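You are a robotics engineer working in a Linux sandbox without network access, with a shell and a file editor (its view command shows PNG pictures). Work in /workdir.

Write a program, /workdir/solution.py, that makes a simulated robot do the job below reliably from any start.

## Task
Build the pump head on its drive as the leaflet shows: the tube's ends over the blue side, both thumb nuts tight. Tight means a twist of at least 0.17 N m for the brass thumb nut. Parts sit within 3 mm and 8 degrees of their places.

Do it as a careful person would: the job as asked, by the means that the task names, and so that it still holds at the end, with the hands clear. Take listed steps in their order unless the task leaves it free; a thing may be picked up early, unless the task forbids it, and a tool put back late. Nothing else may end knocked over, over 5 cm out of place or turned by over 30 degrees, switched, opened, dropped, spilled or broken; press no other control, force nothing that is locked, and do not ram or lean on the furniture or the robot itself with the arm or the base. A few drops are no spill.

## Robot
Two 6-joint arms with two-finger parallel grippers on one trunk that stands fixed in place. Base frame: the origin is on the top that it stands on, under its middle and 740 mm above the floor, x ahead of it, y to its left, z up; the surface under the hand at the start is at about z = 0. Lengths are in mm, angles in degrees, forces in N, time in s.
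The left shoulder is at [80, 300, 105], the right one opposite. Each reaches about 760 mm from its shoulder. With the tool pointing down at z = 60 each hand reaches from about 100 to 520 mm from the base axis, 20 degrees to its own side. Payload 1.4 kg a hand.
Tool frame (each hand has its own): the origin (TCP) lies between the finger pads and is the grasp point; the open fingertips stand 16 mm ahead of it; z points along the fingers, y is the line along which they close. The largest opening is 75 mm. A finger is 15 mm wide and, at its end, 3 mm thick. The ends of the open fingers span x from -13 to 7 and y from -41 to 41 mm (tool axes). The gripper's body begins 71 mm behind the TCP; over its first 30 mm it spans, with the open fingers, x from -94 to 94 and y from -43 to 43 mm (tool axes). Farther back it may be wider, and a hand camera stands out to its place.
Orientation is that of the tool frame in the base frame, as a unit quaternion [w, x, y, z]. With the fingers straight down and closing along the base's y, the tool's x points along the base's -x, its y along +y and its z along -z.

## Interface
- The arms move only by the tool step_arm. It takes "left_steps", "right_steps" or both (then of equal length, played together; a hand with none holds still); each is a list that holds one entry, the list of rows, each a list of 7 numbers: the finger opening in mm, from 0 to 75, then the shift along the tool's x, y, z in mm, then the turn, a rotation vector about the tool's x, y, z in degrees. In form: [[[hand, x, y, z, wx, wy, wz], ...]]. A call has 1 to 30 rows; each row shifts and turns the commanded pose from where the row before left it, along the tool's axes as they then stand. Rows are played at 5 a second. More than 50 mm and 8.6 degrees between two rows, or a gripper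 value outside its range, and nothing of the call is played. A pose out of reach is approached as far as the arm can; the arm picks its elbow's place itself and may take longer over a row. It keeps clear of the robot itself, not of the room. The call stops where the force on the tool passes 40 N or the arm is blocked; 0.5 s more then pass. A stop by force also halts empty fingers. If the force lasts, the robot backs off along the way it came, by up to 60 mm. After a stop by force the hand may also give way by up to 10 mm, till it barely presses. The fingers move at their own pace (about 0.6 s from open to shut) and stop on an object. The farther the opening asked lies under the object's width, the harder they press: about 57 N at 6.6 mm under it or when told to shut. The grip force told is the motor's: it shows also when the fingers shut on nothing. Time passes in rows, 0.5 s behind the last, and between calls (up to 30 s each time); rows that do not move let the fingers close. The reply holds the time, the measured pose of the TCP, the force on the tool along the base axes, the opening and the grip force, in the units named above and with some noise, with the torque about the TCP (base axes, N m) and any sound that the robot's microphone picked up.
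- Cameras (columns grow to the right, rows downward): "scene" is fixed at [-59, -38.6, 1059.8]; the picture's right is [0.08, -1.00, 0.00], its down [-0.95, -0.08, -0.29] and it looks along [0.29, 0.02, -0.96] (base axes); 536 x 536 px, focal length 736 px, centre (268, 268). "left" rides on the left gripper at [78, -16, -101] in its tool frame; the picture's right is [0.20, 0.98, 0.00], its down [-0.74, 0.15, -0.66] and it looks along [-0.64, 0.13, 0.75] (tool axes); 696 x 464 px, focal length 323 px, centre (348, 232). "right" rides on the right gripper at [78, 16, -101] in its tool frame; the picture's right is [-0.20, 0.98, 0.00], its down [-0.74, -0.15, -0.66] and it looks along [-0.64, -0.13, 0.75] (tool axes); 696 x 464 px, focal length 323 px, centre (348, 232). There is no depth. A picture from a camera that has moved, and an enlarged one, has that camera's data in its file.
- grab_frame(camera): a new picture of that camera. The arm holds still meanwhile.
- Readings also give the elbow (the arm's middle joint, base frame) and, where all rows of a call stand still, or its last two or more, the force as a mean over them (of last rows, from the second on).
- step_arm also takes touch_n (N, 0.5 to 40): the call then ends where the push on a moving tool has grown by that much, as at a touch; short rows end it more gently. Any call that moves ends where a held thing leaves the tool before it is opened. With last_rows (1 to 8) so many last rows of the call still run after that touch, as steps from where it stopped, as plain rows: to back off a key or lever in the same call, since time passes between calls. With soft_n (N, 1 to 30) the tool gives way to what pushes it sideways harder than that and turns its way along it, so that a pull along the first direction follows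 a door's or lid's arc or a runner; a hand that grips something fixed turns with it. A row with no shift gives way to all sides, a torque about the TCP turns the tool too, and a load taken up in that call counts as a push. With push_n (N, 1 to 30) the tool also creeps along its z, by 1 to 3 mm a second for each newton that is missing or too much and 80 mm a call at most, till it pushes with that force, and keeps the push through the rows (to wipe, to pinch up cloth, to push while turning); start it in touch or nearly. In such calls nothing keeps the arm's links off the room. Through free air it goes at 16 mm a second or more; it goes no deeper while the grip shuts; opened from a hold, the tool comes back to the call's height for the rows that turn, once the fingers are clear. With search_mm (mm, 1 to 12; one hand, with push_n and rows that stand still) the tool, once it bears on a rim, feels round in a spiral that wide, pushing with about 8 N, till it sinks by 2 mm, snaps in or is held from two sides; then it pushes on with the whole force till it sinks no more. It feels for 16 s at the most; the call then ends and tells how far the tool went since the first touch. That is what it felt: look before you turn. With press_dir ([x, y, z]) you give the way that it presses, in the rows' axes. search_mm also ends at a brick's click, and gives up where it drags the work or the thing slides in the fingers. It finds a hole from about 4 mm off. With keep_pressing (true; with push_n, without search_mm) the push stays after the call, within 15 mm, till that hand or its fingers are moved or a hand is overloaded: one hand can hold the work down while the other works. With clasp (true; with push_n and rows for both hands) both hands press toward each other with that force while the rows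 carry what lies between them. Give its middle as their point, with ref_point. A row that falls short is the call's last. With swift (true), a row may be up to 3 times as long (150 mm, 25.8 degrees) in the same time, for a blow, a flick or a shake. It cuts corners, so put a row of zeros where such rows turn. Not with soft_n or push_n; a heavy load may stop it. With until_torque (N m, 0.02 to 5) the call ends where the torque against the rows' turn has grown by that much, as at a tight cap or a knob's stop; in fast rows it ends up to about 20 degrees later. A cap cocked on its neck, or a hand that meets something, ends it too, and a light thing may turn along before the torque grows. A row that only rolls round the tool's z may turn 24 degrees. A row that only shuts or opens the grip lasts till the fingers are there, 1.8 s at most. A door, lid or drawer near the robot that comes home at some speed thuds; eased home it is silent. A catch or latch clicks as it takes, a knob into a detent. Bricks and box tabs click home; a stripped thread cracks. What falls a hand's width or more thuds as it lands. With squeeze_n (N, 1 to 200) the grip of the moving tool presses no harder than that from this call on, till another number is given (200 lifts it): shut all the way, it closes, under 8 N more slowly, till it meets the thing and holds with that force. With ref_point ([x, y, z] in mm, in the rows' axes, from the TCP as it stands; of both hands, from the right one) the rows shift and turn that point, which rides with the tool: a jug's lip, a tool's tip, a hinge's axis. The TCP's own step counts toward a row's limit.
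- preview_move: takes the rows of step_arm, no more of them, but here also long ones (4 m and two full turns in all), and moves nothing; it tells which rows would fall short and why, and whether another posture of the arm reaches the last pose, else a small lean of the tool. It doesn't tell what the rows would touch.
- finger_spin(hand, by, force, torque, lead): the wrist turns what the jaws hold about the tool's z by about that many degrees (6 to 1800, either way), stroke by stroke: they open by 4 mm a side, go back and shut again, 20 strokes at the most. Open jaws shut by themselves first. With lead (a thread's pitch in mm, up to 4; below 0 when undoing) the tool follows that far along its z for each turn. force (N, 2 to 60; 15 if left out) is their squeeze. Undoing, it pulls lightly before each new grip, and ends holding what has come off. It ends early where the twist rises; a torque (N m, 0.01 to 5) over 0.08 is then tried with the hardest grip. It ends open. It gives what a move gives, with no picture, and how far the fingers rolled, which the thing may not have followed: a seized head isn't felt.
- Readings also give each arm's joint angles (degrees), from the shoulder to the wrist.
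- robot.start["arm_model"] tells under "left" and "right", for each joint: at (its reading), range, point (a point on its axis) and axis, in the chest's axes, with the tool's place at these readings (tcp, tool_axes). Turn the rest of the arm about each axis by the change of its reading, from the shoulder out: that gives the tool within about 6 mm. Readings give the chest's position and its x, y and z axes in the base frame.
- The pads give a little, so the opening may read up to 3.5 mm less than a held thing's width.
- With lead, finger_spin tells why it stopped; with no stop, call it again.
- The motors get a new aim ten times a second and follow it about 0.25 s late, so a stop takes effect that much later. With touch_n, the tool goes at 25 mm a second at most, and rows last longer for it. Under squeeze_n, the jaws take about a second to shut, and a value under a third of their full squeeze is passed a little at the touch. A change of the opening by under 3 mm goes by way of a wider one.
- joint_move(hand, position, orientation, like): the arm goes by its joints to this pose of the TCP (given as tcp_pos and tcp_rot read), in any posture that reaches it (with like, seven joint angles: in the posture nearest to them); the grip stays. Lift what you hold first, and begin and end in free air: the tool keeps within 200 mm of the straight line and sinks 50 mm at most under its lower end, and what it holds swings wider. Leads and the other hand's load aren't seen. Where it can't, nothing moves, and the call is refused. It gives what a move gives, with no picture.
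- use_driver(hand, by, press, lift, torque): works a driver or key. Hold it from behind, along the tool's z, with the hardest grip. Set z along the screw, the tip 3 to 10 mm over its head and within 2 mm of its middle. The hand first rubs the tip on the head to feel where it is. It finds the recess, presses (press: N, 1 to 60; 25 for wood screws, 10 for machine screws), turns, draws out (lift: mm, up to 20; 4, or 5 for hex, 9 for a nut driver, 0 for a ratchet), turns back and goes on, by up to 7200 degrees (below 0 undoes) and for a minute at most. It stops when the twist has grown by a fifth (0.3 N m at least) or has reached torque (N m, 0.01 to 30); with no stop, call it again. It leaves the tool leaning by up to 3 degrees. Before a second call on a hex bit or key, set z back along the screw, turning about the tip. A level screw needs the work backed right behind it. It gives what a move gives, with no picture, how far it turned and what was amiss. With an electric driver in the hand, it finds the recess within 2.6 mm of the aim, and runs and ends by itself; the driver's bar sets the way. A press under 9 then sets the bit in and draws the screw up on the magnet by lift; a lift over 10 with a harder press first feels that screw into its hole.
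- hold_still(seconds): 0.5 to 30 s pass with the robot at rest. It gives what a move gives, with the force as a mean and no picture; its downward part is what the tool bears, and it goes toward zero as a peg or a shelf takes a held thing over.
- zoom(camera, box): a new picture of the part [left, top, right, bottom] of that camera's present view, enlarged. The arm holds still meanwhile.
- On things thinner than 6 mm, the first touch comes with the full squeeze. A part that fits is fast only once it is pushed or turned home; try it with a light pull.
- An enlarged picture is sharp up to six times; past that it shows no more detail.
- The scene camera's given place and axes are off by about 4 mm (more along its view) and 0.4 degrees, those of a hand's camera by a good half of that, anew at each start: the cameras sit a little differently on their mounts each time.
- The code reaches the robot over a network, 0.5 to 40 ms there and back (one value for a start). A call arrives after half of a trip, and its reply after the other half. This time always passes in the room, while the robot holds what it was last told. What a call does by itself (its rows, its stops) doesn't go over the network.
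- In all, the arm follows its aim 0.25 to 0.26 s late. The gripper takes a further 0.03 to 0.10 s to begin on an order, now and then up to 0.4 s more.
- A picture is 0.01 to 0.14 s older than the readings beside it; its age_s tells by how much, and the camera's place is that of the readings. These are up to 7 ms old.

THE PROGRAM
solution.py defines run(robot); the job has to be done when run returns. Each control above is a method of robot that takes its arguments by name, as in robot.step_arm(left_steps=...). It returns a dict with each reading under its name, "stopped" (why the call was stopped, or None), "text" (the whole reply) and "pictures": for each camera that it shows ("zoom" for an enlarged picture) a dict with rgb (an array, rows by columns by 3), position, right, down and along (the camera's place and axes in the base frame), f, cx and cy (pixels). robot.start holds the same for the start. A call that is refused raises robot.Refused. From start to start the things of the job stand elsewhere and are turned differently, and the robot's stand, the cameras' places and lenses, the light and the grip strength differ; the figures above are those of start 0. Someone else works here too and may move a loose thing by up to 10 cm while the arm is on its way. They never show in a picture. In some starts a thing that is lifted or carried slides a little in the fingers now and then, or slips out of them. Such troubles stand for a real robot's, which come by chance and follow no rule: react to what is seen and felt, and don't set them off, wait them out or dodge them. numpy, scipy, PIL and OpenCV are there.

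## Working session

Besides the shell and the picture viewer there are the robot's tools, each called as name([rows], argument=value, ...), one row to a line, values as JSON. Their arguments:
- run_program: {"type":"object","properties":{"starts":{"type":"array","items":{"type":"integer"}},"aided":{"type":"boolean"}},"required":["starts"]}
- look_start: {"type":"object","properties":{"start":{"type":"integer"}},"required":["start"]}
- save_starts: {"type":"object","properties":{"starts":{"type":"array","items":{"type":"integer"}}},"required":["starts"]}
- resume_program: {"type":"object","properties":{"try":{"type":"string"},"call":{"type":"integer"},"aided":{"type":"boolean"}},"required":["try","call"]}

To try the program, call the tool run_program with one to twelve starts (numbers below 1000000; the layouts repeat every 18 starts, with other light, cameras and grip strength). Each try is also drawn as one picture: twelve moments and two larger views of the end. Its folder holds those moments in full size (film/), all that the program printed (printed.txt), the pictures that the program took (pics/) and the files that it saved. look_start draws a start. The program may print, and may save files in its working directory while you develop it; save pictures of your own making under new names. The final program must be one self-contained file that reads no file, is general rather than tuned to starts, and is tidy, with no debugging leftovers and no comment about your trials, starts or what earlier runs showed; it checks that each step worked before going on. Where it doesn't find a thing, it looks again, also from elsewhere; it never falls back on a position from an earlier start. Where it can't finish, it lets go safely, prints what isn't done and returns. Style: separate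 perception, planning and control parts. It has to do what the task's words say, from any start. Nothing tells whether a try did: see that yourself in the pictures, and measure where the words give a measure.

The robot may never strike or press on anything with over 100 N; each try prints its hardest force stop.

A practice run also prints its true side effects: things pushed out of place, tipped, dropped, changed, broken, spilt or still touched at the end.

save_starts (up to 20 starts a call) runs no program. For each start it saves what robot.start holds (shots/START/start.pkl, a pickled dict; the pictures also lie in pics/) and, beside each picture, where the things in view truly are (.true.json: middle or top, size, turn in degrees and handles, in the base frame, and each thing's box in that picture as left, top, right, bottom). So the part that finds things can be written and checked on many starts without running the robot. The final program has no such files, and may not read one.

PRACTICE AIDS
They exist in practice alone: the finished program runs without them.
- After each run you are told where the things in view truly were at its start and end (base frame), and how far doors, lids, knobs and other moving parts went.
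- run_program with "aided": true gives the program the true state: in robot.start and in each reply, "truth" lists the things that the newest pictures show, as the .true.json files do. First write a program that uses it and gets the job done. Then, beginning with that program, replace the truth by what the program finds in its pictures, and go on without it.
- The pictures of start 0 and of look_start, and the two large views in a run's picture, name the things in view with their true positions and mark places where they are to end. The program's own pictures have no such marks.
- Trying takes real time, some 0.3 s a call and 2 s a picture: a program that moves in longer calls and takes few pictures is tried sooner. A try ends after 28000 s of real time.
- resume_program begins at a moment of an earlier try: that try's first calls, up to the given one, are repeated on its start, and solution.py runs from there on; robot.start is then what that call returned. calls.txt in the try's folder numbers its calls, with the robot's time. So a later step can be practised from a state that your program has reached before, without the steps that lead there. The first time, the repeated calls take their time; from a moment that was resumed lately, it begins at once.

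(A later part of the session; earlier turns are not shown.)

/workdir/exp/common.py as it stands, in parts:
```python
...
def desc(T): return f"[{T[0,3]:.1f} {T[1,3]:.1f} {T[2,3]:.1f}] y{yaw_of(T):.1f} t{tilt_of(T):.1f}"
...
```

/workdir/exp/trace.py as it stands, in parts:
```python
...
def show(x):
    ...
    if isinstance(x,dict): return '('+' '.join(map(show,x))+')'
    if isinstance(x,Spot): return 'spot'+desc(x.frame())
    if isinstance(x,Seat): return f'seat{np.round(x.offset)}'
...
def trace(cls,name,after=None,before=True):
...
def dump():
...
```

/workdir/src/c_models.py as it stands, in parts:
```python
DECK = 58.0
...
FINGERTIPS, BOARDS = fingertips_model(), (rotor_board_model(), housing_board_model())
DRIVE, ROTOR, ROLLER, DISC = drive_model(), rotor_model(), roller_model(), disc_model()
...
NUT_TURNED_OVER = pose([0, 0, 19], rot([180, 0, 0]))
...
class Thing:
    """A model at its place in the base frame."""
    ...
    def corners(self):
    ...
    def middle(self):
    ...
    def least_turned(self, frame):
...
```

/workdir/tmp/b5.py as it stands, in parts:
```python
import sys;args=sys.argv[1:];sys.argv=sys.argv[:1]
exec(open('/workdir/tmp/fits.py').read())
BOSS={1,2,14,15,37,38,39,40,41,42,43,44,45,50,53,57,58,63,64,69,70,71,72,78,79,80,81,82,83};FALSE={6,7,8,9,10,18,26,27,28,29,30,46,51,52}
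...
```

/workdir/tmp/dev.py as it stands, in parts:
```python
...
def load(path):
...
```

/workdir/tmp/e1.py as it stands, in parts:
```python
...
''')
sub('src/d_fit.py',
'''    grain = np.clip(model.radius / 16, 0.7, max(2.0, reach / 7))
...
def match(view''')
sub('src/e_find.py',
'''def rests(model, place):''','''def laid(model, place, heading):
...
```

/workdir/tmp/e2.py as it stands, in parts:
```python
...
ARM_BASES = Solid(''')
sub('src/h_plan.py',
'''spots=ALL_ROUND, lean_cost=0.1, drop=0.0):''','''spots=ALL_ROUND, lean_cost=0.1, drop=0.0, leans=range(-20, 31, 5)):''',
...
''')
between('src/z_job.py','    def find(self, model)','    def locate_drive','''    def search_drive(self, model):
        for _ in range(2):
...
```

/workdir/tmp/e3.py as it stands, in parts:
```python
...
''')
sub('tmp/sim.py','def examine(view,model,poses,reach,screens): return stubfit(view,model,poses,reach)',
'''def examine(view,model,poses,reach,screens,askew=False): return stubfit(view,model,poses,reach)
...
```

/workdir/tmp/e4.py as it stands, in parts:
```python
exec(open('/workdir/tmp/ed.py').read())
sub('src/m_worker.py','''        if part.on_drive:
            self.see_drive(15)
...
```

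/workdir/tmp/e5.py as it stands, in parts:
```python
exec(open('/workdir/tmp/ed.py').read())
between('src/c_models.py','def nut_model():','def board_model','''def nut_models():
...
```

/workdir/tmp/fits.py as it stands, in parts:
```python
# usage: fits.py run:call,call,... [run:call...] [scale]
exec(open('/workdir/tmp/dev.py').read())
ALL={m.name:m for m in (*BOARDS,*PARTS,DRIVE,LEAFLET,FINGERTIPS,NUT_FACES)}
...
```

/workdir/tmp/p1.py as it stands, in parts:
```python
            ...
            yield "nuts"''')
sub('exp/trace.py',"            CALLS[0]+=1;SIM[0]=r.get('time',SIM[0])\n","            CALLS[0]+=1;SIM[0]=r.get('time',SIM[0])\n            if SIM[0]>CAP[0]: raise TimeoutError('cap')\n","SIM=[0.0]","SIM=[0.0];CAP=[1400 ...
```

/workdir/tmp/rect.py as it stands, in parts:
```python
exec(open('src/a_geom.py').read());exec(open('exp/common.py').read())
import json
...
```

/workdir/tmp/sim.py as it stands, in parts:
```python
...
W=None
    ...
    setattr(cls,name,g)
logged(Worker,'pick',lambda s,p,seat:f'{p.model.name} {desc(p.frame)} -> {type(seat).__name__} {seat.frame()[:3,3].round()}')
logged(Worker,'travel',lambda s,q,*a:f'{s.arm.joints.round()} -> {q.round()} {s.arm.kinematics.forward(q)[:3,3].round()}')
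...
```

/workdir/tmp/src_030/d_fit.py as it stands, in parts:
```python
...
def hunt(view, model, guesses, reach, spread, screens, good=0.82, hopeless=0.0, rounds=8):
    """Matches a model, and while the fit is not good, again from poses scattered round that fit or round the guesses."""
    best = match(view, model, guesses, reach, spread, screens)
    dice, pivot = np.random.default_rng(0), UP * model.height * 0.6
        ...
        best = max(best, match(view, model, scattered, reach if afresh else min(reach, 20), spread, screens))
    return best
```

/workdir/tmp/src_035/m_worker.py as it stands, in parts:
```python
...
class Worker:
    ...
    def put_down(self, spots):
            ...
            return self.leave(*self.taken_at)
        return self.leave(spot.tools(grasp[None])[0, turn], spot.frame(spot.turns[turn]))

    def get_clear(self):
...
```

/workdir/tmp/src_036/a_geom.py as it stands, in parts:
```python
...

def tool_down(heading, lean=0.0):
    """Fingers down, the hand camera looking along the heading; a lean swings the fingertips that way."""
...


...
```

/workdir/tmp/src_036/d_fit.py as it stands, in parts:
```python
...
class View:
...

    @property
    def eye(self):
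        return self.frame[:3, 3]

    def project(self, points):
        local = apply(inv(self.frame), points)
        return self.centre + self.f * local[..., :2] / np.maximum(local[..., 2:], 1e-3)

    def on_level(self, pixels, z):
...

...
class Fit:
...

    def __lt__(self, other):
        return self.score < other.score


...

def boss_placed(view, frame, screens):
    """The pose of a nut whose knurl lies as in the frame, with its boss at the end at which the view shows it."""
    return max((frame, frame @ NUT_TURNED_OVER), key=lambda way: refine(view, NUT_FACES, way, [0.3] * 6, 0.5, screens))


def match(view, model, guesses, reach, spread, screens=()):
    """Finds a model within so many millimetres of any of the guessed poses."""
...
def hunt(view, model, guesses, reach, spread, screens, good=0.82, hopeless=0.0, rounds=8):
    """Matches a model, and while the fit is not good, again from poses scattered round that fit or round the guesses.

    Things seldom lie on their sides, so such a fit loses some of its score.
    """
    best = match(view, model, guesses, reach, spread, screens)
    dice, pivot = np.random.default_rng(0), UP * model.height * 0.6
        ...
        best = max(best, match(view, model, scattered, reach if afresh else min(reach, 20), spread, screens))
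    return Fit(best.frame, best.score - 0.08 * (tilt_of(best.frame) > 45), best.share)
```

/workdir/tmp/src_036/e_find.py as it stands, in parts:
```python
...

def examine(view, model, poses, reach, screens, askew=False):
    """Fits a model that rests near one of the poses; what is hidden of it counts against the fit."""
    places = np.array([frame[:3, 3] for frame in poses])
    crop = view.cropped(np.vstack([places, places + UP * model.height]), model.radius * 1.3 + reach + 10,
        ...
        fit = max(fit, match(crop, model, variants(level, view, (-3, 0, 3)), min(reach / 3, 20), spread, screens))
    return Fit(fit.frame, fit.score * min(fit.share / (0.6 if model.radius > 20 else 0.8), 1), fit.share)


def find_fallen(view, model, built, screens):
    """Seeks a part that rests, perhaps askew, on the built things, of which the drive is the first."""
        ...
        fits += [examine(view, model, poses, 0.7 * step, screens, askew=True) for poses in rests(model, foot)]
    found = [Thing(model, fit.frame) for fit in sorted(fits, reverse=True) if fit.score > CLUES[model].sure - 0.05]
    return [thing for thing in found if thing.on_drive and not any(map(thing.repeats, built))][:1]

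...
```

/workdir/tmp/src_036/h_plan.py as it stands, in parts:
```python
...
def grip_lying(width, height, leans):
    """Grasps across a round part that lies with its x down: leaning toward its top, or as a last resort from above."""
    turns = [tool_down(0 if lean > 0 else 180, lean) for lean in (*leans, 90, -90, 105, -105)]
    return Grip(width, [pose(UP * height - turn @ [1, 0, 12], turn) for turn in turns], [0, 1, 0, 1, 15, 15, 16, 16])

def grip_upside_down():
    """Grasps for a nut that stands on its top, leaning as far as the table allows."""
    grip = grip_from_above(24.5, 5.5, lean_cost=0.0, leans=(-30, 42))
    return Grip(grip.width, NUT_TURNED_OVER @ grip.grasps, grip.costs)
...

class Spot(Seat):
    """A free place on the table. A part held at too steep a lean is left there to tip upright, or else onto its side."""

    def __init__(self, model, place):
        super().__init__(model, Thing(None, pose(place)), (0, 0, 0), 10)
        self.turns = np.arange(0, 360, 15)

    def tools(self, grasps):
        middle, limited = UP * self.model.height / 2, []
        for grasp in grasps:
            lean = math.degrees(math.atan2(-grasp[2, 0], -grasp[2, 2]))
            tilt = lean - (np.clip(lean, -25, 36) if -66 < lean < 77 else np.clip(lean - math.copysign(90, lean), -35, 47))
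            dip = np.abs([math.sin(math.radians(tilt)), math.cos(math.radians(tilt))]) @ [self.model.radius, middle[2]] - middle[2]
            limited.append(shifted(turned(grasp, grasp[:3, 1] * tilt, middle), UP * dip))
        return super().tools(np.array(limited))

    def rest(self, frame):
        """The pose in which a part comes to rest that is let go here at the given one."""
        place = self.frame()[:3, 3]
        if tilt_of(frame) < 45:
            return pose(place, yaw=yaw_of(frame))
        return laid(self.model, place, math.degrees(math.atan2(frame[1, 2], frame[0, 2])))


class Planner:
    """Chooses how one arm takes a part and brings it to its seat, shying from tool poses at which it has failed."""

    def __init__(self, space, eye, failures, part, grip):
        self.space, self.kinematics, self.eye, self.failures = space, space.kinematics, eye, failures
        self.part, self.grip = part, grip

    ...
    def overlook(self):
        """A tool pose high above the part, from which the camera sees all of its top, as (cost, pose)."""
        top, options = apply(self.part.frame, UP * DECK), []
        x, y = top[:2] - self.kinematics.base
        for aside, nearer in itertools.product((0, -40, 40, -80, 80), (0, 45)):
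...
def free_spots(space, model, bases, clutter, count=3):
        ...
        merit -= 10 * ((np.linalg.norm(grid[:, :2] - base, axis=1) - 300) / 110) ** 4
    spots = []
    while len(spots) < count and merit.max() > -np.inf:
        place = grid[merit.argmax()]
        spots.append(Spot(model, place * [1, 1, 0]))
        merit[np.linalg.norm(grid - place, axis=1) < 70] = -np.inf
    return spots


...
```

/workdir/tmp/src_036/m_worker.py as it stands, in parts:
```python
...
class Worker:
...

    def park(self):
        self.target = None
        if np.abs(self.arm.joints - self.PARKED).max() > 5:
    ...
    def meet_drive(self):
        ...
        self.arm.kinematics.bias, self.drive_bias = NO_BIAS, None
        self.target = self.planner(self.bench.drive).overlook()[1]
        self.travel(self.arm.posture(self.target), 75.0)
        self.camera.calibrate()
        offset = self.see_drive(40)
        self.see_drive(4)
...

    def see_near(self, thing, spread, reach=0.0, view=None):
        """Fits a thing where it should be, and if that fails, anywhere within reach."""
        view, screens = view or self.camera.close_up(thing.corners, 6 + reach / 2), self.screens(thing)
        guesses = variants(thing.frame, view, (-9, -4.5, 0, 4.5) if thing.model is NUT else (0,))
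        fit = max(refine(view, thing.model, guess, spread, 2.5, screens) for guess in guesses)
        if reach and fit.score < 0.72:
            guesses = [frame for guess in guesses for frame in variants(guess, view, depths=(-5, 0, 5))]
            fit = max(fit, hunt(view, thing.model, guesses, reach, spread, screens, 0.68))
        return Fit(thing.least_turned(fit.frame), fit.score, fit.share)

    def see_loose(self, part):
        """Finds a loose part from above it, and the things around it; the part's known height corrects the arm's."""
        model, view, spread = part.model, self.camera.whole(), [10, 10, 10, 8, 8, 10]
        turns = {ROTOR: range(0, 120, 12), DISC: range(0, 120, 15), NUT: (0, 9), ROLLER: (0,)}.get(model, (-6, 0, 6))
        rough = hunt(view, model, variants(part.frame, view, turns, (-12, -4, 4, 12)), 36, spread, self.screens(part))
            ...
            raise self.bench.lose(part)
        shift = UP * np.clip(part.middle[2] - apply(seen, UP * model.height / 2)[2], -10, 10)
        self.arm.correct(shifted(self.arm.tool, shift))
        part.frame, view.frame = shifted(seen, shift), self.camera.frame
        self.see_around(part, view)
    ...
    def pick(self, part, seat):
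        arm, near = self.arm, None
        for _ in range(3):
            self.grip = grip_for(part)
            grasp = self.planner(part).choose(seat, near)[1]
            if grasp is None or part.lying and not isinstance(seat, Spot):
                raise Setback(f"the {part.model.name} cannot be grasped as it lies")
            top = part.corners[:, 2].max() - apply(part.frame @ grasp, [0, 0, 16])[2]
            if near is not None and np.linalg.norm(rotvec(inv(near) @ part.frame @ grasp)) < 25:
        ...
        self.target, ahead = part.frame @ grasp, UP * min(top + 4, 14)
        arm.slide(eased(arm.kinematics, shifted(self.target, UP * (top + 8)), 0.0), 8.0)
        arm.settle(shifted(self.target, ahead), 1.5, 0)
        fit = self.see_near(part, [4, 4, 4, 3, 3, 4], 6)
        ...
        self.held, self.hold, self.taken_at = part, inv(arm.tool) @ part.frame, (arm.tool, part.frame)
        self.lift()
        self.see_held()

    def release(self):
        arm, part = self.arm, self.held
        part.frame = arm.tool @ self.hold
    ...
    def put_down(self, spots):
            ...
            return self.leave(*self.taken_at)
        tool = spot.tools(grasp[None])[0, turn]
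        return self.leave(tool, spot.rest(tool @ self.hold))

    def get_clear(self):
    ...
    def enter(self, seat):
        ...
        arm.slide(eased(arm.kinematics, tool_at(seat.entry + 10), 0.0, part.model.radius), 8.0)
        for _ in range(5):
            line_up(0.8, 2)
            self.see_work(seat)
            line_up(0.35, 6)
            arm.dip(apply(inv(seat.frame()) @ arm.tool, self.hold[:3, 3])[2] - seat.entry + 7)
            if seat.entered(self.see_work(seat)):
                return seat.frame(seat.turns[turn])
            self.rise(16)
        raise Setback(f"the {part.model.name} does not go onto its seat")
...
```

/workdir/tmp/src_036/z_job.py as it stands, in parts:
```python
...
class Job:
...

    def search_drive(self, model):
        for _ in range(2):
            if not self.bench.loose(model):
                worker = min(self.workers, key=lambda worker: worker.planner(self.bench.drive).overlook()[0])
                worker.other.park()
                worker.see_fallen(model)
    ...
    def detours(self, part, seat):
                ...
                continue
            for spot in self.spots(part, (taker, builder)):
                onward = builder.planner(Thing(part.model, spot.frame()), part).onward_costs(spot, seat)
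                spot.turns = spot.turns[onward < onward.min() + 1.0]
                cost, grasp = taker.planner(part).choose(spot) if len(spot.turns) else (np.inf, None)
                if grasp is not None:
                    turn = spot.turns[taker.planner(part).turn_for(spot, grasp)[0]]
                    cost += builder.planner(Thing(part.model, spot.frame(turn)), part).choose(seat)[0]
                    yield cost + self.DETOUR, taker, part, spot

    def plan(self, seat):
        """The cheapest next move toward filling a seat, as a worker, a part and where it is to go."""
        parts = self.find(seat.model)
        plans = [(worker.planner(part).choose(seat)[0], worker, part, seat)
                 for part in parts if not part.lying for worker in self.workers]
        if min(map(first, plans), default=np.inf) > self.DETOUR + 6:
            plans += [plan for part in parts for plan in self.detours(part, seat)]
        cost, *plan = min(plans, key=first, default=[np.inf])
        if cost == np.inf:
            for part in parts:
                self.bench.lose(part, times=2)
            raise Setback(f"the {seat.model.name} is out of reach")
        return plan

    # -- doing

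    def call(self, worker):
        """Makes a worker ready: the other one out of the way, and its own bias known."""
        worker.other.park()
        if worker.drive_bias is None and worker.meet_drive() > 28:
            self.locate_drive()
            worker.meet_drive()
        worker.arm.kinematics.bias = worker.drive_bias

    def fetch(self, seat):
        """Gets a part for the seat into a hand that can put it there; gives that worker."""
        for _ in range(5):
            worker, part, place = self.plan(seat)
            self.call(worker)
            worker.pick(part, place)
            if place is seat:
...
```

```bash
cd /workdir; cat > tmp/e6.py <<'EOF'
exec(open('/workdir/tmp/ed.py').read())
sub('src/d_fit.py',
'''    def __lt__(self, other):
        return self.score < other.score
''','''    @property
    def merit(self):
        """The score, which counts for less where hardly anything of the model is in view."""
        return self.score * min(self.share / 0.25, 1)

    def __lt__(self, other):
        return self.merit < other.merit
''',
'''def boss_placed(view, frame, screens):
    """The pose of a nut whose knurl lies as in the frame, with its boss at the end at which the view shows it."""
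    return max((frame, frame @ NUT_TURNED_OVER), key=lambda way: refine(view, NUT_FACES, way, [0.3] * 6, 0.5, screens))


''','',
'''    """Matches a model, and while the fit is not good, again from poses scattered round that fit or round the guesses.

    Things seldom lie on their sides, so such a fit loses some of its score.
    """
''','''    """Matches a model, and while the fit is not good, again from poses scattered round that fit or round the guesses."""
''',
'''    return Fit(best.frame, best.score - 0.08 * (tilt_of(best.frame) > 45), best.share)
''','''    return best


def fit_near(view, model, frame, spread, reach, screens):
    """Fits a model where it should be, and if that fails, anywhere within reach."""
    guesses = variants(frame, view, (-9, -4.5, 0, 4.5) if model is NUT else (0,))
    fit = max(refine(view, model, guess, spread, 2.5, screens) for guess in guesses)
    if reach and fit.score < 0.72:
        guesses = [deeper for guess in guesses for deeper in variants(guess, view, depths=(-5, 0, 5))]
        fit = max(fit, hunt(view, model, guesses, reach, spread, screens, 0.68))
    return fit
''')
sub('src/e_find.py',
'''def examine(view, model, poses, reach, screens, askew=False):
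    """Fits a model that rests near one of the poses; what is hidden of it counts against the fit."""
''','''def brassiness(view, frame, screens):
    """How far toward brass most of the colours are that show where a nut is taken to be."""
    points = apply(frame, NUT.cloud * [0.8, 0.8, 1])
    pixels = view.project(points)
    pixels = pixels[view.contains(pixels, 2) & ~screened(points, view.eye, screens)]
    return np.percentile(np.log(view.sample(pixels[None]).clip(0) + 12) @ CLUES[NUT].look, 30) if len(pixels) else 0.0


def weighed(view, model, fit, screens, enough=0.25):
    """Counts it against a fit if too little of it shows, if it lies on its side, which is rare, and if it has the wrong colour."""
    score = fit.score * min(fit.share / enough, 1)
    if on_its_side(fit.frame):
        score -= 0.4 if model is NUT and brassiness(view, fit.frame, screens) < 0.11 else 0.08
    return Fit(fit.frame, score, fit.share)


def examine(view, model, poses, reach, screens, askew=False):
    """Fits a model that rests near one of the poses."""
''',
'''    return Fit(fit.frame, fit.score * min(fit.share / (0.6 if model.radius > 20 else 0.8), 1), fit.share)
''','''    return weighed(crop, model, fit, screens, 0.6 if model.radius > 20 else 0.8)


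LOOSE = [10, 10, 10, 8, 8, 10]


def spot_loose(view, part, screens):
    """The rough pose of a loose part: as it should rest, or failing that in any way in which it may."""
    def sought(poses):
        return weighed(view, model, hunt(view, model, poses, 36, LOOSE, screens), screens)

    model, foot = part.model, part.middle * [1, 1, 0] + UP * part.corners[:, 2].min()
    turns = {ROTOR: range(0, 120, 12), DISC: range(0, 120, 15), NUT: (0, 9), ROLLER: (0,)}.get(model, (-6, 0, 6))
    fit = sought(variants(part.frame, view, turns, (-12, -4, 4, 12)))
    return part.least_turned((fit if fit.score > 0.75 else max(fit, *map(sought, rests(model, foot)))).frame)


def fit_loose(view, model, frame, screens):
    """Fits a loose part in a close picture; a nut either way up, as its faces tell."""
    if model is not NUT:
        return fit_near(view, model, frame, LOOSE, 4, screens)
    fits = [fit_near(view, NUT, way, LOOSE, 4, screens) for way in (frame, frame @ NUT_TURNED_OVER)]
    fit = max(fits, key=lambda fit: refine(view, NUT_FACES, fit.frame, [0.3] * 6, 0.5, screens).score)
    return Fit(frame) if on_its_side(fit.frame) and brassiness(view, fit.frame, screens) < 0.11 else fit
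''',
'CLUES[model].sure - 0.05]','CLUES[model].sure - 0.1]')
sub('src/a_geom.py','''def tool_down(''','''def on_its_side(frame):
    return 45 < tilt_of(frame) < 135


def tool_down(''')
between('src/m_worker.py','    def see_near(','        shift = UP * np.clip(part.middle','''    def see_near(self, thing, spread, reach=0.0, view=None):
        view = view or self.camera.close_up(thing.corners, 6 + reach / 2)
        fit = fit_near(view, thing.model, thing.frame, spread, reach, self.screens(thing))
        return Fit(thing.least_turned(fit.frame), fit.score, fit.share)

    def see_loose(self, part):
        """Finds a loose part from above it, and the things around it; the part's known height corrects the arm's."""
        model, view = part.model, self.camera.whole()
        seen = Thing(model, spot_loose(view, part, self.screens(part)))
        fit = fit_loose(self.camera.close_up(seen.corners, 8), model, seen.frame, self.screens(seen, part))
        seen.frame = seen.least_turned(fit.frame)
        if fit.merit < 0.62 or any(thing.mounted and thing.repeats(seen) for thing in self.bench.things):
            raise self.bench.lose(part)
''')
sub('src/m_worker.py',
'''part.middle[2] - apply(seen, UP * model.height / 2)[2], -10, 10)''','''part.middle[2] - seen.middle[2], -10, 10)''',
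'''shifted(seen, shift), self.camera.frame''','''shifted(seen.frame, shift), self.camera.frame''')
EOF
python3 tmp/e6.py; ./mk.sh; cat tmp/dev.py | head -30; grep -h "scan from" runs/036_start*/trace.txt | wc -l;  grep -H "examine nut" runs/036_start*/trace.txt | awk '{print $1,$2,$6,$7,$8,$9,$10,$11,$12,$13,$14,$15}' | head -5
```

```text
import glob,json,time,sys
for f in sorted(glob.glob('/workdir/src/*.py')): exec(compile(open(f).read(),f,'exec'))
exec(open('/workdir/exp/common.py').read())
from PIL import Image
def load(path):
    p={k:np.array(v) if isinstance(v,list) else v for k,v in json.load(open(path+'.json')).items()}
    p['rgb']=np.array(Image.open(path+'.png').convert('RGB'));return p
def draw(view,items,k=1.0,im=None):
    if im is None: im=cv2.resize(np.clip(view.rgb,0,255).astype(np.uint8),None,fx=k,fy=k,interpolation=cv2.INTER_CUBIC)
    for model,frame,*scr in items:
        s=Samples(view,model,frame,scr[0] if scr else ())
        if not len(s.points): continue
        off,clear=find_edges(view,s,3.0)
        nz=max(0.12*view.scale(frame[:3,3]),0.8)*1.5
        for p,o,c in zip(s.pixels,off,clear):
            col=(0,255,0) if c>0.5 and abs(o)<nz else (255,0,255)
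            cv2.circle(im,(int((p[0]*k-.5)*16),int((p[1]*k-.5)*16)),14,col,-1,cv2.LINE_AA,4)
    return im
def sheet(ims,cols,path,size=None):
    h=max(i.shape[0] for i in ims);w=max(i.shape[1] for i in ims)
    o=np.zeros((h*((len(ims)+cols-1)//cols),w*cols,3),np.uint8)
    for n,i in enumerate(ims): o[n//cols*h:n//cols*h+i.shape[0],n%cols*w:n%cols*w+i.shape[1]]=i
    if size: o=cv2.resize(o,None,fx=size,fy=size,interpolation=cv2.INTER_AREA)
    Image.fromarray(o).save(path)
def desc(T): return f"{np.round(T[:3,3],2)} yaw {yaw_of(T):.1f} tilt {tilt_of(T):.2f}"
149
runs/036_start100/trace.txt: 12 s0.89 v1.0 [315.1 -141.5 5.9] y7.5 t1.0   
runs/036_start100/trace.txt: 19 s0.87 v0.8 [225.0 6.8 4.4] y2.8 t1.7   
runs/036_start100/trace.txt: 19 s0.56 v0.8 [225.7 -6.5 14.0] y90.3 t89.8   
runs/036_start100/trace.txt: 76 s0.90 v1.0 [262.7 -108.7 -2.0] y12.3 t1.5   
runs/036_start100/trace.txt: 76 s0.67 v1.0 [253.6 -100.1 11.5] y-43.0 t93.7   
```

```bash
cd /workdir; ls runs/036_start92 | head -30 | tr '\n' ' '; ls runs/036_start92/pics | head -8;  grep -H "DROPPED" runs/036_start*/trace.txt | cut -c1-210; grep -H "scan from" runs/036_start*/trace.txt | grep -E "nut[^)]* t(8[0-9]|9[0-9]|10[0-9])\." | cut -c1-200 | head -30
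```

```text
calls.txt film film.png fits.pkl pics printed.txt scan111.jpg scan111.pkl scan117.jpg scan117.pkl scan12.jpg scan12.pkl scan123.jpg scan123.pkl scan129.jpg scan129.pkl scan135.jpg scan135.pkl scan142.jpg scan142.pkl scan148.jpg scan148.pkl scan154.jpg scan154.pkl scan182.jpg scan182.pkl scan188.jpg scan188.pkl scan19.jpg scan19.pkl 000_left.json
000_left.png
000_right.json
000_right.png
000_scene.json
000_scene.png
003_scene.json
003_scene.png
runs/036_start100/trace.txt:  48    68s DROPPED nut from [259.  -4. 103.] [([308.0, -141.0, 14.0], 0), ([265.0, -103.0, 8.0], 180)]
runs/036_start100/trace.txt: 418   535s     DROPPED track from [442.  88. 131.] [([451.0, 74.0, 87.0], 14)]
runs/036_start101/trace.txt:  67   127s DROPPED nut from [ 326. -376.   98.] [([429.0, -117.0, 8.0], 0), ([306.0, -370.0, 19.0], 90)]
runs/036_start90/trace.txt:  35    60s DROPPED nut from [407. -60. 110.] [([455.0, 79.0, 12.0], 90), ([464.0, -249.0, 8.0], 0)]
runs/036_start90/trace.txt:  95   138s DROPPED nut from [195.  82. 126.] [([221.0, 125.0, 66.0], 180), ([464.0, -249.0, 8.0], 0)]
runs/036_start90/trace.txt: 191   304s DROPPED nut from [125. -37. 123.] [([43.0, -460.0, 13.0], 90), ([464.0, -249.0, 8.0], 0)]
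runs/036_start90/trace.txt: 300   458s     DROPPED rotor from [250.  48. 124.] [([260.0, 36.0, 77.0], 9)]
runs/036_start91/trace.txt:  67    99s DROPPED nut from [ 162. -140.  125.] [([185.0, -122.0, 8.0], 0), ([219.0, -436.0, 8.0], 0)]
runs/036_start91/trace.txt: 105   134s DROPPED nut from [ 191. -122.  112.] [([202.0, -106.0, 8.0], 0), ([219.0, -436.0, 8.0], 0)]
runs/036_start91/trace.txt: 472   625s     DROPPED roller from [278. -30. 126.] [([142.0, -82.0, 8.0], 0), ([67.0, 19.0, 8.0], 0), ([404.0, -49.0, 8.0], 0)]
runs/036_start92/trace.txt:  95   147s DROPPED nut from [156.  75. 106.] [([65.0, 254.0, 8.0], 180), ([339.0, -223.0, 14.0], 0)]
runs/036_start92/trace.txt: 525   723s     DROPPED roller from [333. 142. 124.] [([301.0, 147.0, 67.0], 90), ([361.0, 148.0, 74.0], 0), ([336.0, 130.0, 74.0], 0)]
runs/036_start93/trace.txt:  36    68s DROPPED nut from [ 313. -238.   78.] [([429.0, -296.0, 14.0], 0), ([246.0, -158.0, 19.0], 90)]
runs/036_start93/trace.txt: 295   401s     DROPPED disc from [323.  69. 127.] [([341.0, 39.0, 62.0], 180)]
runs/036_start94/trace.txt:  81   124s DROPPED nut from [ 153. -375.  105.] [([347.0, -93.0, 8.0], 0), ([200.0, -385.0, 8.0], 180)]
runs/036_start94/trace.txt: 489   715s     DROPPED track from [ 203. -148.  126.] [([194.0, -147.0, 96.0], 26)]
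runs/036_start95/trace.txt:  57    79s DROPPED nut from [ 194. -106.  113.] [([287.0, -348.0, 8.0], 0), ([231.0, -202.0, 14.0], 180)]
runs/036_start95/trace.txt: 373   500s     DROPPED cover from [293.  55. 128.] [([289.0, 50.0, 112.0], 9)]
runs/036_start96/trace.txt:  69   108s DROPPED nut from [302. 154.  87.] [([354.0, 131.0, 8.0], 0), ([364.0, 70.0, 8.0], 0)]
runs/036_start96/trace.txt: 105   140s DROPPED nut from [218. 128. 127.] [([219.0, 129.0, 66.0], 0), ([364.0, 70.0, 8.0], 0)]
runs/036_start96/trace.txt: 139   197s DROPPED nut from [220. 126. 126.] [([217.0, 137.0, 66.0], 180), ([364.0, 70.0, 8.0], 0)]
runs/036_start96/trace.txt: 247   391s     DROPPED rotor from [173.  93. 125.] [([192.0, 65.0, 74.0], 0)]
runs/036_start97/trace.txt:  74   126s DROPPED nut from [200.  17.  90.] [([442.0, 1.0, 14.0], 0), ([236.0, -78.0, 14.0], 180)]
runs/036_start97/trace.txt: 165   268s DROPPED nut from [157. -29.  94.] [([444.0, 0.0, 14.0], 0), ([156.0, -27.0, 8.0], 0)]
runs/036_start97/trace.txt: 248   369s     DROPPED roller from [336. 215. 126.] [([334.0, 218.0, 66.0], 0), ([154.0, 374.0, 8.0], 0), ([174.0, 451.0, 8.0], 0)]
runs/036_start98/trace.txt:  54    90s DROPPED nut from [ 184. -208.  130.] [([380.0, -10.0, 8.0], 0), ([169.0, -214.0, 8.0], 180)]
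runs/036_start98/trace.txt: 264   423s DROPPED nut from [162. -69.  90.] [([380.0, -10.0, 8.0], 0), ([249.0, 60.0, 8.0], 180)]
runs/036_start98/trace.txt: 400   599s     DROPPED roller from [ 289. -120.  117.] [([275.0, -126.0, 74.0], 0), ([294.0, -151.0, 74.0], 0), ([302.0, -134.0, 75.0], 90)]
runs/036_start99/trace.txt:  41    72s DROPPED nut from [ 251. -113.   94.] [([316.0, -114.0, 8.0], 180), ([362.0, -22.0, 8.0], 0)]
runs/036_start99/trace.txt: 311   429s     DROPPED disc from [210. -12. 126.] [([190.0, 5.0, 62.0], 0)]
runs/036_start100/trace.txt: 127   152s     scan from [  88. -193. 1070.] cpu 1 ((nut[119.1 1.5 11.3] y79.5 t90.9) ())
runs/036_start101/trace.txt:  79   136s     scan from [ 385. -246.  286.] cpu 1 (() (nut[308.8 -369.4 18.0] y167.0 t86.3))
runs/036_start101/trace.txt:  85   141s     scan from [ 202. -248.  283.] cpu 1 (() (nut[305.5 -369.1 18.9] y170.1 t88.2))
runs/036_start101/trace.txt:  91   146s     scan from [ 327. -476.  272.] cpu 1 (() (nut[310.1 -369.9 18.5] y167.4 t85.1))
runs/036_start101/trace.txt:  97   150s     scan from [ 232. -429.  278.] cpu 1 (() (nut[292.9 -367.2 16.4] y-12.3 t87.9))
runs/036_start101/trace.txt: 103   155s     scan from [ 290. -231.  280.] cpu 1 (() (nut[310.6 -372.6 19.7] y171.5 t95.6))
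runs/036_start101/trace.txt: 424   622s       scan from [-300. 1019.  493.] cpu 3 ((nut[293.5 -333.7 26.8] y173.8 t90.7) (roller[500.4 -114.6 1.8] y0.0 t2.1))
runs/036_start90/trace.txt:  51    69s     scan from [-117.  -55. 1042.] cpu 1 ((nut[457.6 67.5 11.4] y139.2 t90.3) ())
runs/036_start93/trace.txt:  52    74s     scan from [ -82.   56. 1045.] cpu 1 ((nut[263.6 -165.8 12.0] y120.8 t90.1) ())
runs/036_start93/trace.txt:  90   124s     scan from [ -82.   56. 1045.] cpu 1 ((nut[258.3 -174.4 17.7] y116.0 t90.0) ())
```

```bash
cd /workdir; export OMP_NUM_THREADS=1 OPENBLAS_NUM_THREADS=1; cat > tmp/b6.py <<'EOF'
import sys;args=sys.argv[1:];sys.argv=sys.argv[:1]
src=open('/workdir/tmp/fits.py').read().replace("exec(open('/workdir/tmp/dev.py').read())","exec(open('/workdir/tmp/dev.py').read().replace('/workdir/src/','/workdir/%s/'))"%args[0])
exec(src)
out={}
for f in sorted(glob.glob('runs/03[56]_start*/scan*.pkl')):
    run=f.split('/')[1];call=int(f.split('scan')[1][:-4])
    v,known,S=scan_view(run,call)
    if not missing(NUT,known): continue
    S=S+[t.screen for t in known if t.model not in BOARDS]
    table=TableMap(v,S)
    for fit,m in candidates(table,NUT,known,S):
        if fit.score>0.2: out.setdefault((run,call),[]).append((fit.score,fit.frame,brassiness(v,fit.frame,S) if args[0]=='src' else 0))
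pickle.dump(out,open('tmp/b6_%s.pkl'%args[0].replace('/','_'),'wb'))
EOF
(time python3 tmp/b6.py src) 2>&1 | tail -4 & (python3 tmp/b6.py tmp/src_036) 2>&1 | tail -3; wait
python3 - <<'EOF'
import pickle,numpy as np
a=pickle.load(open('tmp/b6_tmp_src_036.pkl','rb'));b=pickle.load(open('tmp/b6_src.pkl','rb'))
t=lambda f:np.degrees(np.arccos(np.clip(f[2,2],-1,1)))
ups=[]
for k in sorted(set(a)|set(b)):
    A,B=a.get(k,[]),b.get(k,[])
    for s,f,br in B:
        o=[x for x in A if np.linalg.norm(x[1][:2,3]-f[:2,3])<20];os,of=(max(o,key=lambda x:x[0])[:2] if o else (0,np.eye(4)))
        if max(s,os)<0.6: continue
        if t(f)<45 and t(of)<45 and min(s,os)>0.76: ups.append((os,s,br));continue
        print(k[0][:3],k[0][9:],k[1],f[:3,3].round(),f'old {os:.2f} t{t(of):.0f} new {s:.2f} t{t(f):.0f} brass {br:.2f}')
ups=np.array(ups);print(len(ups),np.percentile(ups,[0,10,50,90],axis=0).round(2))
EOF
```

```text
real	3m2.278s
user	2m53.169s
sys	0m5.021s
035 72 12 [ 201. -119.   -0.] old 0.60 t98 new 0.37 t1 brass 0.00
035 81 19 [358. -38.   0.] old 0.74 t2 new 0.74 t2 brass 0.26
035 81 504 [347.   2.  -1.] old 0.78 t1 new 0.66 t2 brass 0.24
035 81 504 [335.  22.   6.] old 0.79 t3 new 0.73 t2 brass 0.23
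035 81 712 [ 132. -192.   10.] old 0.61 t1 new 0.64 t91 brass 0.31
035 81 1082 [ 75. -87.  -2.] old 0.61 t2 new 0.59 t2 brass 0.33
035 81 1082 [ 80. -86.   2.] old 0.61 t2 new 0.61 t2 brass 0.33
035 85 12 [394. 345.  13.] old 0.64 t90 new 0.58 t93 brass 0.22
035 85 12 [571. 512.  12.] old 0.60 t97 new 0.53 t97 brass 0.56
035 85 12 [572. 513.  11.] old 0.60 t97 new 0.51 t97 brass 0.56
035 85 12 [558. 513.  16.] old 0.60 t97 new 0.53 t97 brass 0.60
036 100 127 [120.   6.  -1.] old 0.68 t89 new 0.67 t0 brass 0.03
036 101 33 [ 429. -111.   -1.] old 0.71 t1 new 0.71 t1 brass 0.08
036 101 79 [ 309. -369.   18.] old 0.69 t87 new 0.67 t87 brass 0.22
036 101 85 [ 305. -369.   20.] old 0.60 t88 new 0.63 t88 brass 0.14
036 101 91 [ 310. -370.   19.] old 0.76 t85 new 0.68 t84 brass 0.25
036 101 103 [ 310. -371.   19.] old 0.72 t96 new 0.59 t92 brass 0.22
036 101 109 [ 310. -370.   20.] old 0.59 t88 new 0.63 t89 brass 0.17
036 101 424 [ 293. -334.   27.] old 0.76 t91 new 0.77 t91 brass 0.20
036 90 12 [ 692. -138.   10.] old 0.71 t89 new 0.66 t89 brass 0.11
036 90 51 [458.  68.  12.] old 0.81 t89 new 0.76 t91 brass 0.21
036 91 12 [ 697. -203.   -1.] old 0.78 t92 new 0.71 t2 brass 0.05
036 93 52 [ 264. -166.   12.] old 0.76 t90 new 0.73 t90 brass 0.17
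036 93 90 [ 259. -174.   18.] old 0.76 t90 new 0.75 t90 brass 0.16
036 97 12 [305. 217.  -3.] old 0.63 t3 new 0.66 t6 brass -0.33
036 97 12 [449. -10.   1.] old 0.70 t0 new 0.63 t0 brass 0.10
036 97 19 [459.  38.   3.] old 0.63 t4 new 0.63 t4 brass 0.14
036 97 86 [450.  -6.  -0.] old 0.66 t2 new 0.70 t2 brass 0.17
036 98 27 [ 134. -220.    3.] old 0.63 t2 new 0.63 t2 brass 0.08
036 98 66 [381. -10.  18.] old 0.91 t1 new 0.53 t91 brass 0.26
83 [[0.8  0.77 0.03]
 [0.83 0.83 0.14]
 [0.88 0.88 0.25]
 [0.91 0.91 0.32]]
```

```bash
cd /workdir; export OMP_NUM_THREADS=1 OPENBLAS_NUM_THREADS=1; diff tmp/src_036/c_models.py src/c_models.py; cat > tmp/b7.py <<'EOF'
import sys;sys.argv=sys.argv[:1]
exec(open('/workdir/tmp/fits.py').read())
v,known,S=scan_view('036_start98',66)
S=S+[t.screen for t in known if t.model not in BOARDS]
table=TableMap(v,S);ims=[]
print(v.eye)
for spot in table.spots(CLUES[NUT])[:4]:
    place=footing(v,NUT,spot,known)
    for poses in rests(NUT,place):
        f=examine(v,NUT,poses,8,S);print(place.round(),desc(f.frame),round(f.score,2),round(f.share,2))
        if abs(place[0]-381)<30:
            c=v.cropped(apply(f.frame,NUT.corners),20,8);ims.append(draw(c,[(NUT,f.frame,S)],300/c.size[0]))
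sheet(ims,2,'tmp/a.png')
EOF
python3 tmp/b7.py
```

```text
73,82c73,79
< def nut_model():
<     edges = [knurl(11.4, 12.5, 15, ANY), knurl(11.4, 12.5, 4, ANY, 0.5), ring(3.3, 15, ANY, weight=0.4, step=0.7),
<              ring(3.3, 0, ANY, weight=0.4, step=0.7)]
<     return Model("nut", [cylinder(11.8, 4, 15), cylinder(7, 0, 4, count=8)], edges, 18.0)
< 
< 
< def nut_faces_model():
<     edges = [ring(3.3, 15, ANY, step=0.7), ring(3.3, 1.1, ANY, step=0.7, sunk=-1.0), ring(4.4, 0, ANY, step=0.7),
<              ring(6.5, 0, ANY, step=0.7), upright(7, 0.5, 3.8, ANY, step=0.7)]
<     return Model("nut faces", NUT.solid.pieces, edges)
---
> def nut_models():
>     """The whole nut, and its two faces alone, which tell at which end the boss is."""
>     pieces = [cylinder(11.8, 4, 15), cylinder(7, 0, 4, count=8)]
>     knurls = [knurl(11.4, 12.5, 15, ANY), knurl(11.4, 12.5, 4, ANY, 0.5)]
>     faces = [ring(3.3, 15, ANY, weight=0.4, step=0.7), ring(3.3, 1.1, ANY, weight=0.4, step=0.7, sunk=-1.0),
>              ring(4.4, 0, ANY, weight=0.6, step=0.7), ring(6.5, 0, ANY, weight=0.6, step=0.7), upright(7, 0.5, 3.8, ANY, step=0.7)]
>     return Model("nut", pieces, knurls + faces, 18.0), Model("nut faces", pieces, faces)
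122c119
< TRACK, COVER, NUT = track_model(), cover_model(), nut_model()
---
> TRACK, COVER, (NUT, NUT_FACES) = track_model(), cover_model(), nut_models()
125c122
< NUT_FACES, NUT_TURNED_OVER = nut_faces_model(), pose([0, 0, 19], rot([180, 0, 0]))
---
> NUT_TURNED_OVER = pose([0, 0, 19], rot([180, 0, 0]))
[ 43.09 -55.89 265.14]
[ 164. -211.    0.] [ 163.4  -210.22    0.5 ] yaw -0.2 tilt 0.80 0.86 1.0
[ 164. -211.    0.] [ 168.14 -213.69   12.45] yaw 133.2 tilt 84.71 0.49 1.0
[375. -18.   0.] [378.82  -8.66   5.03] yaw -0.4 tilt 1.22 0.9 0.88
[375. -18.   0.] [376.51  -6.44  11.36] yaw -85.8 tilt 92.41 0.22 0.83
[383. -18.   0.] [383.39  -8.34   1.82] yaw 16.4 tilt 0.75 0.9 0.82
[383. -18.   0.] [381.73  -6.07  11.53] yaw -84.9 tilt 91.67 0.17 0.8
[367. -14.   0.] [369.28 -10.17   1.6 ] yaw -1.5 tilt 0.32 0.52 0.99
[367. -14.   0.] [380.98 -10.23  18.07] yaw 178.9 tilt 90.93 0.53 1.0
```

View /workdir/tmp/a.png

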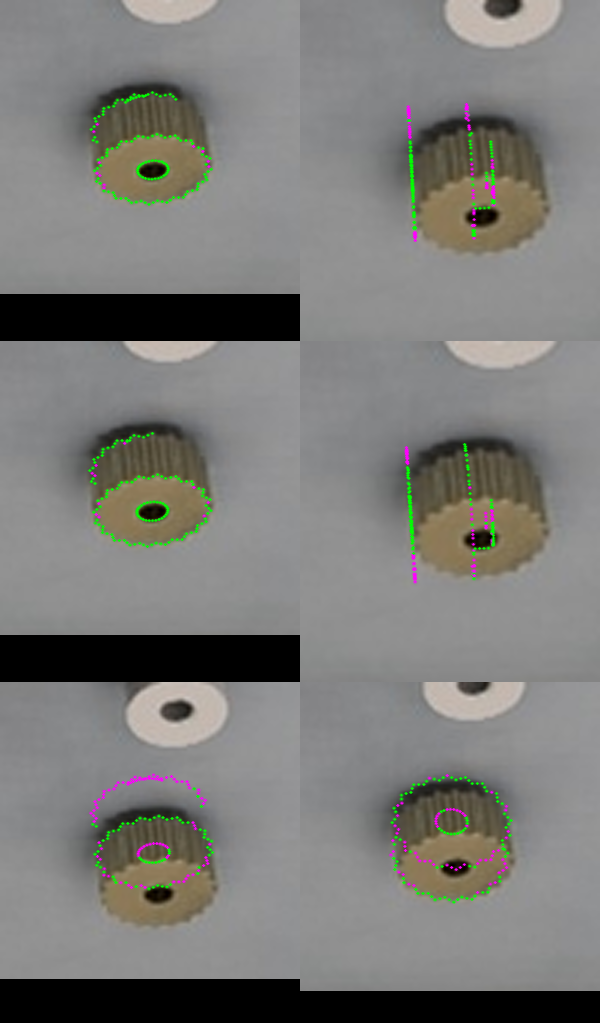

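```bash
cd /workdir; cat > tmp/e7.py <<'EOF'
exec(open('/workdir/tmp/ed.py').read())
between('src/e_find.py','def brassiness(','def examine(','''def brassy(view, frame, screens):
    """Whether most of the colours are those of brass where a nut is taken to be."""
    points = apply(frame, NUT.cloud * [0.8, 0.8, 1])
    pixels = view.project(points)
    pixels = pixels[view.contains(pixels, 2) & ~screened(points, view.eye, screens)]
    return len(pixels) and np.percentile(np.log(view.sample(pixels[None]).clip(0) + 12) @ CLUES[NUT].look, 30) > 0.11


def weighed(view, model, fit, screens, enough=0.25):
    """Counts it against a fit if too little of it shows, or if it lies on its side, where any stripe may look like a nut."""
    score = fit.score * min(fit.share / enough, 1)
    if on_its_side(fit.frame):
        score -= 0.08 if model is not NUT else 0.02 if brassy(view, fit.frame, screens) else 0.4
    return Fit(fit.frame, score, fit.share)


''')
sub('src/e_find.py','and brassiness(view, fit.frame, screens) < 0.11 else fit','and not brassy(view, fit.frame, screens) else fit')
between('src/h_plan.py','class Spot(Seat):','class Planner:','''class Spot(Seat):
    """A free place on the table, on which a part is left to stand, or to lie on its side on the way to standing."""

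    def __init__(self, model, place, lying=False):
        super().__init__(model, Thing(None, pose(place)), (0, 0, 0), 10)
        self.place, self.lying, self.turns = place, lying, np.arange(0, 360, 15)

    def frame(self, turn=0.0):
        return laid(self.model, self.place, turn) if self.lying else super().frame(turn)

    def tipped(self, grasp):
        """A grasp that leans too far for the table, eased by leaving the part to tip into its rest; NaN if it would not."""
        middle, down = UP * self.model.height / 2, -self.frame()[2, :3]
        leans, most, (wide, high) = (-25, 36), 41, (self.model.radius, middle[2])
        if self.lying:
            leans, most, (wide, high) = (-35, 47), 20, (high, wide)
            grasp = pose(yaw=-math.degrees(math.atan2(grasp[1, 2], grasp[0, 2]))) @ grasp
        lean = math.degrees(math.atan2(down @ grasp[:3, 0], down @ grasp[:3, 2]))
        tilt = lean - np.clip(lean, *leans)
        dip = wide * math.sin(math.radians(abs(tilt))) + high * math.cos(math.radians(tilt)) - high
        return shifted(turned(grasp, grasp[:3, 1] * tilt, middle), -down * dip) * (1 if abs(tilt) < most else np.nan)

    def tools(self, grasps):
        return super().tools(np.array([self.tipped(grasp) for grasp in grasps]))

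    def costs(self, kinematics, tools):
        return super().costs(kinematics, tools) + 16 * self.lying


''')
sub('src/h_plan.py',
'grip = grip_from_above(24.5, 5.5, lean_cost=0.0','grip = grip_from_above(24.5, 3.7, lean_cost=0.0',
'''    """Grasps for a nut that stands on its top, leaning as far as the table allows."""''','''    """Grasps for a nut that stands on its top, as deep and leaning as far as the table allows."""''',
'[0, 1, 0, 1, 15, 15, 16, 16])','[0, 1, 0, 1, 2, 2, 3, 3])',
'''leaning toward its top, or as a last resort from above."""''','''leaning toward its top, or from above to lay it another way."""''',
'''        top, options = apply(self.part.frame, UP * DECK), []
''','''        top, options = apply(self.part.frame, UP * DECK) if self.part.model is DRIVE else self.part.middle, []
''',
'''    spots = []
    while len(spots) < count and merit.max() > -np.inf:
        place = grid[merit.argmax()]
        spots.append(Spot(model, place * [1, 1, 0]))
        merit[np.linalg.norm(grid - place, axis=1) < 70] = -np.inf
    return spots
''','''    places = []
    while len(places) < count and merit.max() > -np.inf:
        places.append(grid[merit.argmax()] * [1, 1, 0])
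        merit[np.linalg.norm(grid - places[-1], axis=1) < 70] = -np.inf
    return [Spot(model, place, lying) for place in places for lying in (False, True) if model in LYING_GRIPS or not lying]
''')
between('src/z_job.py','            for spot in self.spots(part, (taker, builder)):','    # -- doing','''            for spot in self.spots(part, (taker, builder)):
                if spot.lying and not part.lying:
                    continue
                goal = Spot(part.model, spot.place) if spot.lying else seat
                onward = builder.planner(Thing(part.model, spot.frame()), part).onward_costs(spot, goal)
                spot.turns = spot.turns[onward < onward.min() + 1.0]
                cost, grasp = taker.planner(part).choose(spot) if len(spot.turns) else (np.inf, None)
                if grasp is not None:
                    turn = spot.turns[taker.planner(part).turn_for(spot, grasp)[0]]
                    cost += builder.planner(Thing(part.model, spot.frame(turn)), part).choose(goal)[0]
                    yield cost + self.DETOUR, taker, part, spot

    def cheapest(self, seat):
        """The cheapest next move toward filling a seat, as a worker, a part and where it is to go; None if there is none."""
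        parts = self.find(seat.model)
        plans = [(worker.planner(part).choose(seat)[0], worker, part, seat)
                 for part in parts if not part.lying for worker in self.workers]
        if min(map(first, plans), default=np.inf) > self.DETOUR + 6:
            plans += [plan for part in parts for plan in self.detours(part, seat)]
        cost, *plan = min(plans, key=first, default=[np.inf])
        return plan if cost < np.inf else None

    def plan(self, seat):
        """The next move. Parts that seem out of reach are looked at closely before they are given up."""
        plan = self.cheapest(seat)
        for part in self.bench.loose(seat.model):
            cost, worker = self.onlooker(part)
            if plan is None and cost < np.inf and part in self.bench.things:
                self.call(worker)
                worker.go_over(part)
                worker.see_loose(part)
                plan = self.cheapest(seat)
        if plan is None:
            for part in self.bench.loose(seat.model):
                self.bench.lose(part, times=2)
            raise Setback(f"the {seat.model.name} is out of reach")
        return plan

''')
sub('src/z_job.py','''    def search_drive(self, model):
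        for _ in range(2):
            if not self.bench.loose(model):
                worker = min(self.workers, key=lambda worker: worker.planner(self.bench.drive).overlook()[0])
''','''    def onlooker(self, thing):
        """The worker that can best look at a thing from above, as (cost, worker)."""
        return min(((worker.planner(thing).overlook()[0], worker) for worker in self.workers), key=first)

    def search_drive(self, model):
        for _ in range(2):
            if not self.bench.loose(model):
                worker = self.onlooker(self.bench.drive)[1]
''','''        for _ in range(5):
            worker, part, place = self.plan(seat)
            self.call(worker)
            worker.pick(part, place)
            if place is seat:
                return worker
            worker.put_down([place])
''','''        for _ in range(8):
            worker, part, place = self.plan(seat)
            self.call(worker)
            if worker.pick(part, place):
                if place is seat:
                    return worker
                worker.put_down([place])
''')
sub('src/m_worker.py','''    def park(self):
''','''    def go_over(self, thing):
        self.target = self.planner(thing).overlook()[1]
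        self.travel(self.arm.posture(self.target), 75.0)

    def descend(self, tool):
        """Comes down to a tool pose, a little to the side where something tall stands close by."""
        space, heights = self.space(), np.linspace(10, max(self.arm.tool[2, 3] - tool[2, 3], 10), 8)

        def room(aside):
            return min(space.clearance([shifted(tool, aside + UP * z) for z in heights], self.arm.width).min(), 7)

        aside = max([np.zeros(3), *around(10, 0, count=8)], key=room)
        for stop in (aside + UP * heights[-1], aside) if aside.any() else ():
            self.arm.slide(eased(self.arm.kinematics, shifted(tool, stop), 0.0), 8.0)
        self.arm.slide(eased(self.arm.kinematics, tool, 0.0), 8.0)

    def park(self):
''','''        self.target = self.planner(self.bench.drive).overlook()[1]
        self.travel(self.arm.posture(self.target), 75.0)
        self.camera.calibrate()
''','''        self.go_over(self.bench.drive)
        self.camera.calibrate()
''','''        arm, near = self.arm, None
        for _ in range(3):
            self.grip = grip_for(part)
            grasp = self.planner(part).choose(seat, near)[1]
            if grasp is None or part.lying and not isinstance(seat, Spot):
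                raise Setback(f"the {part.model.name} cannot be grasped as it lies")
''','''        """Takes a part for a seat; tells whether it did, for a close look may show that this needs another plan."""
        arm, near, self.grip = self.arm, None, grip_for(part)
        for _ in range(3):
            grasp = self.planner(part).choose(seat, near)[1] if grip_for(part) is self.grip else None
            if grasp is None:
                return False
''','''        arm.slide(eased(arm.kinematics, shifted(self.target, UP * (top + 8)), 0.0), 8.0)
''','''        self.descend(shifted(self.target, UP * (top + 8)))
''','''        self.lift()
        self.see_held()

''','''        self.lift()
        self.see_held()
        return True

''','''        tool = spot.tools(grasp[None])[0, turn]
        return self.leave(tool, spot.rest(tool @ self.hold))
''','''        return self.leave(spot.tools(grasp[None])[0, turn], spot.frame(spot.turns[turn]))
''')
between('tmp/sim.py','def boss_placed(','def find_fallen(','''def brassy(*a): return True
def fit_loose(view,model,frame,screens):
    fit=fit_near(view,model,frame,LOOSE,4,screens)
    if model is NUT:
        t=min((t for t in W.T if t.model is NUT),key=lambda t:np.linalg.norm(W.seen(view,t)[0][:3,3]-frame[:3,3]))
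        if W.seen(view,t)[0][:3,2]@fit.frame[:3,2]<0: fit.frame=fit.frame@NUT_TURNED_OVER
    return fit
''')
sub('tmp/sim.py',"{type(seat).__name__} {seat","{type(seat).__name__} {getattr(seat,'lying','')} {seat")
sub('exp/trace.py',"return 'spot'+desc(x.frame())","return 'spot'+desc(x.frame(x.turns[0]))")
EOF
python3 tmp/e7.py; ./mk.sh; export OMP_NUM_THREADS=1 OPENBLAS_NUM_THREADS=1; timeout 560 python3 tmp/sim.py -f 0.4 $(seq 100 109) 2>&1 | cut -c1-600
```

```text
100 ok 788s cpu 33  SLIP rotor [367. 185.  74.] tilt 0 drive gap 15; SLIP rotor [326. 175.  74.] tilt 0 drive gap 15; SLIP disc [346. 236.   4.] tilt 0 drive gap 27 
101 ok 708s cpu 33  SLIP roller [310. 423.  16.] tilt 90 drive gap 99; SLIP disc [327. 160.  62.] tilt 0 drive gap 4 
102 ok 932s cpu 47  SLIP disc [237. -85.  62.] tilt 0 drive gap 4; SLIP cover [ 132. -468.   12.] tilt 0 drive gap 99 
104 ok 671s cpu 30  SLIP roller [241.  45.   8.] tilt 0 drive gap 17 
103 ok 1921s cpu 109  SLIP roller [328.  -3.  66.] tilt 0 drive gap 8; SLIP roller [299.  25.  66.] tilt 0 drive gap 8; SLIP disc [394.  96.  10.] tilt 0 drive gap 87; SLIP disc [351.   5.  62.] tilt 0 drive gap 4; SLIP track [358.  67.  23.] tilt 0 drive gap 47; SLIP nut [324.  -4. 109.] tilt 90 drive gap 43; MOVED nut [256.  72.  12.]; ! no nut can be found @; SLIP nut [266. -27. 109.] tilt 90 drive gap 24; SLIP nut [256. -41. 109.] tilt 90 drive gap 34 [hand-roller pick 2] [hand-roller pick/lift 3] [hand-drive pick 9] [hand-drive pick/lift 8]
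105 ok 802s cpu 77  FALSE nut [ 287. -447.    8.]; SLIP nut [102.  76.  12.] tilt 90 drive gap 99; ! the nut is not where it was @pick; SLIP nut [294.  -8.  12.] tilt 90 drive gap 27 
107 ok 633s cpu 32  SLIP disc [350. 178.   4.] tilt 0 drive gap 78 
106 ok 1250s cpu 97  MOVED roller [223. 378.  14.]; ! the roller is not where it was @pick; SLIP roller [101.  29.   8.] tilt 0 drive gap 99; SLIP roller [255. 363.  14.] tilt 0 drive gap 99; SLIP disc [382. 158.  62.] tilt 0 drive gap 4; SLIP cover [188.  58.  18.] tilt 0 drive gap 67 
109 ok 1977s cpu 94  SLIP roller [393. -77.   8.] tilt 0 drive gap 99; SLIP roller [241. 102.  68.] tilt 90 drive gap 9; FALSE roller [401. 184.   8.]; ! the roller is not where it was @pick x2; FALSE roller [119. 255.   8.]; ! the roller is not where it was @; MOVED nut [ 478. -347.    8.]; FALSE roller [317. 122.   8.]; SLIP roller [284. -39.  10.] tilt 90 drive gap 38; ! the nut is not where it was @pick 
108 ok 2085s cpu 140  FALSE roller [ 101. -247.    8.]; SLIP roller [296. 114.  68.] tilt 90 drive gap 9; ! the roller is not where it was @; SLIP roller [496. 325.   8.] tilt 0 drive gap 99; SLIP roller [346. 158.  66.] tilt 0 drive gap 8; SLIP roller [343. 167.  68.] tilt 90 drive gap 9; SLIP roller [283.  69.   8.] tilt 0 drive gap 20; SLIP track [409.  55.  17.] tilt 0 drive gap 52; MOVED nut [ 258. -212.   14.]; ! the nut is not where it was @pick; SLIP nut [337. 122. 109.] tilt 90 drive gap 20 
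```

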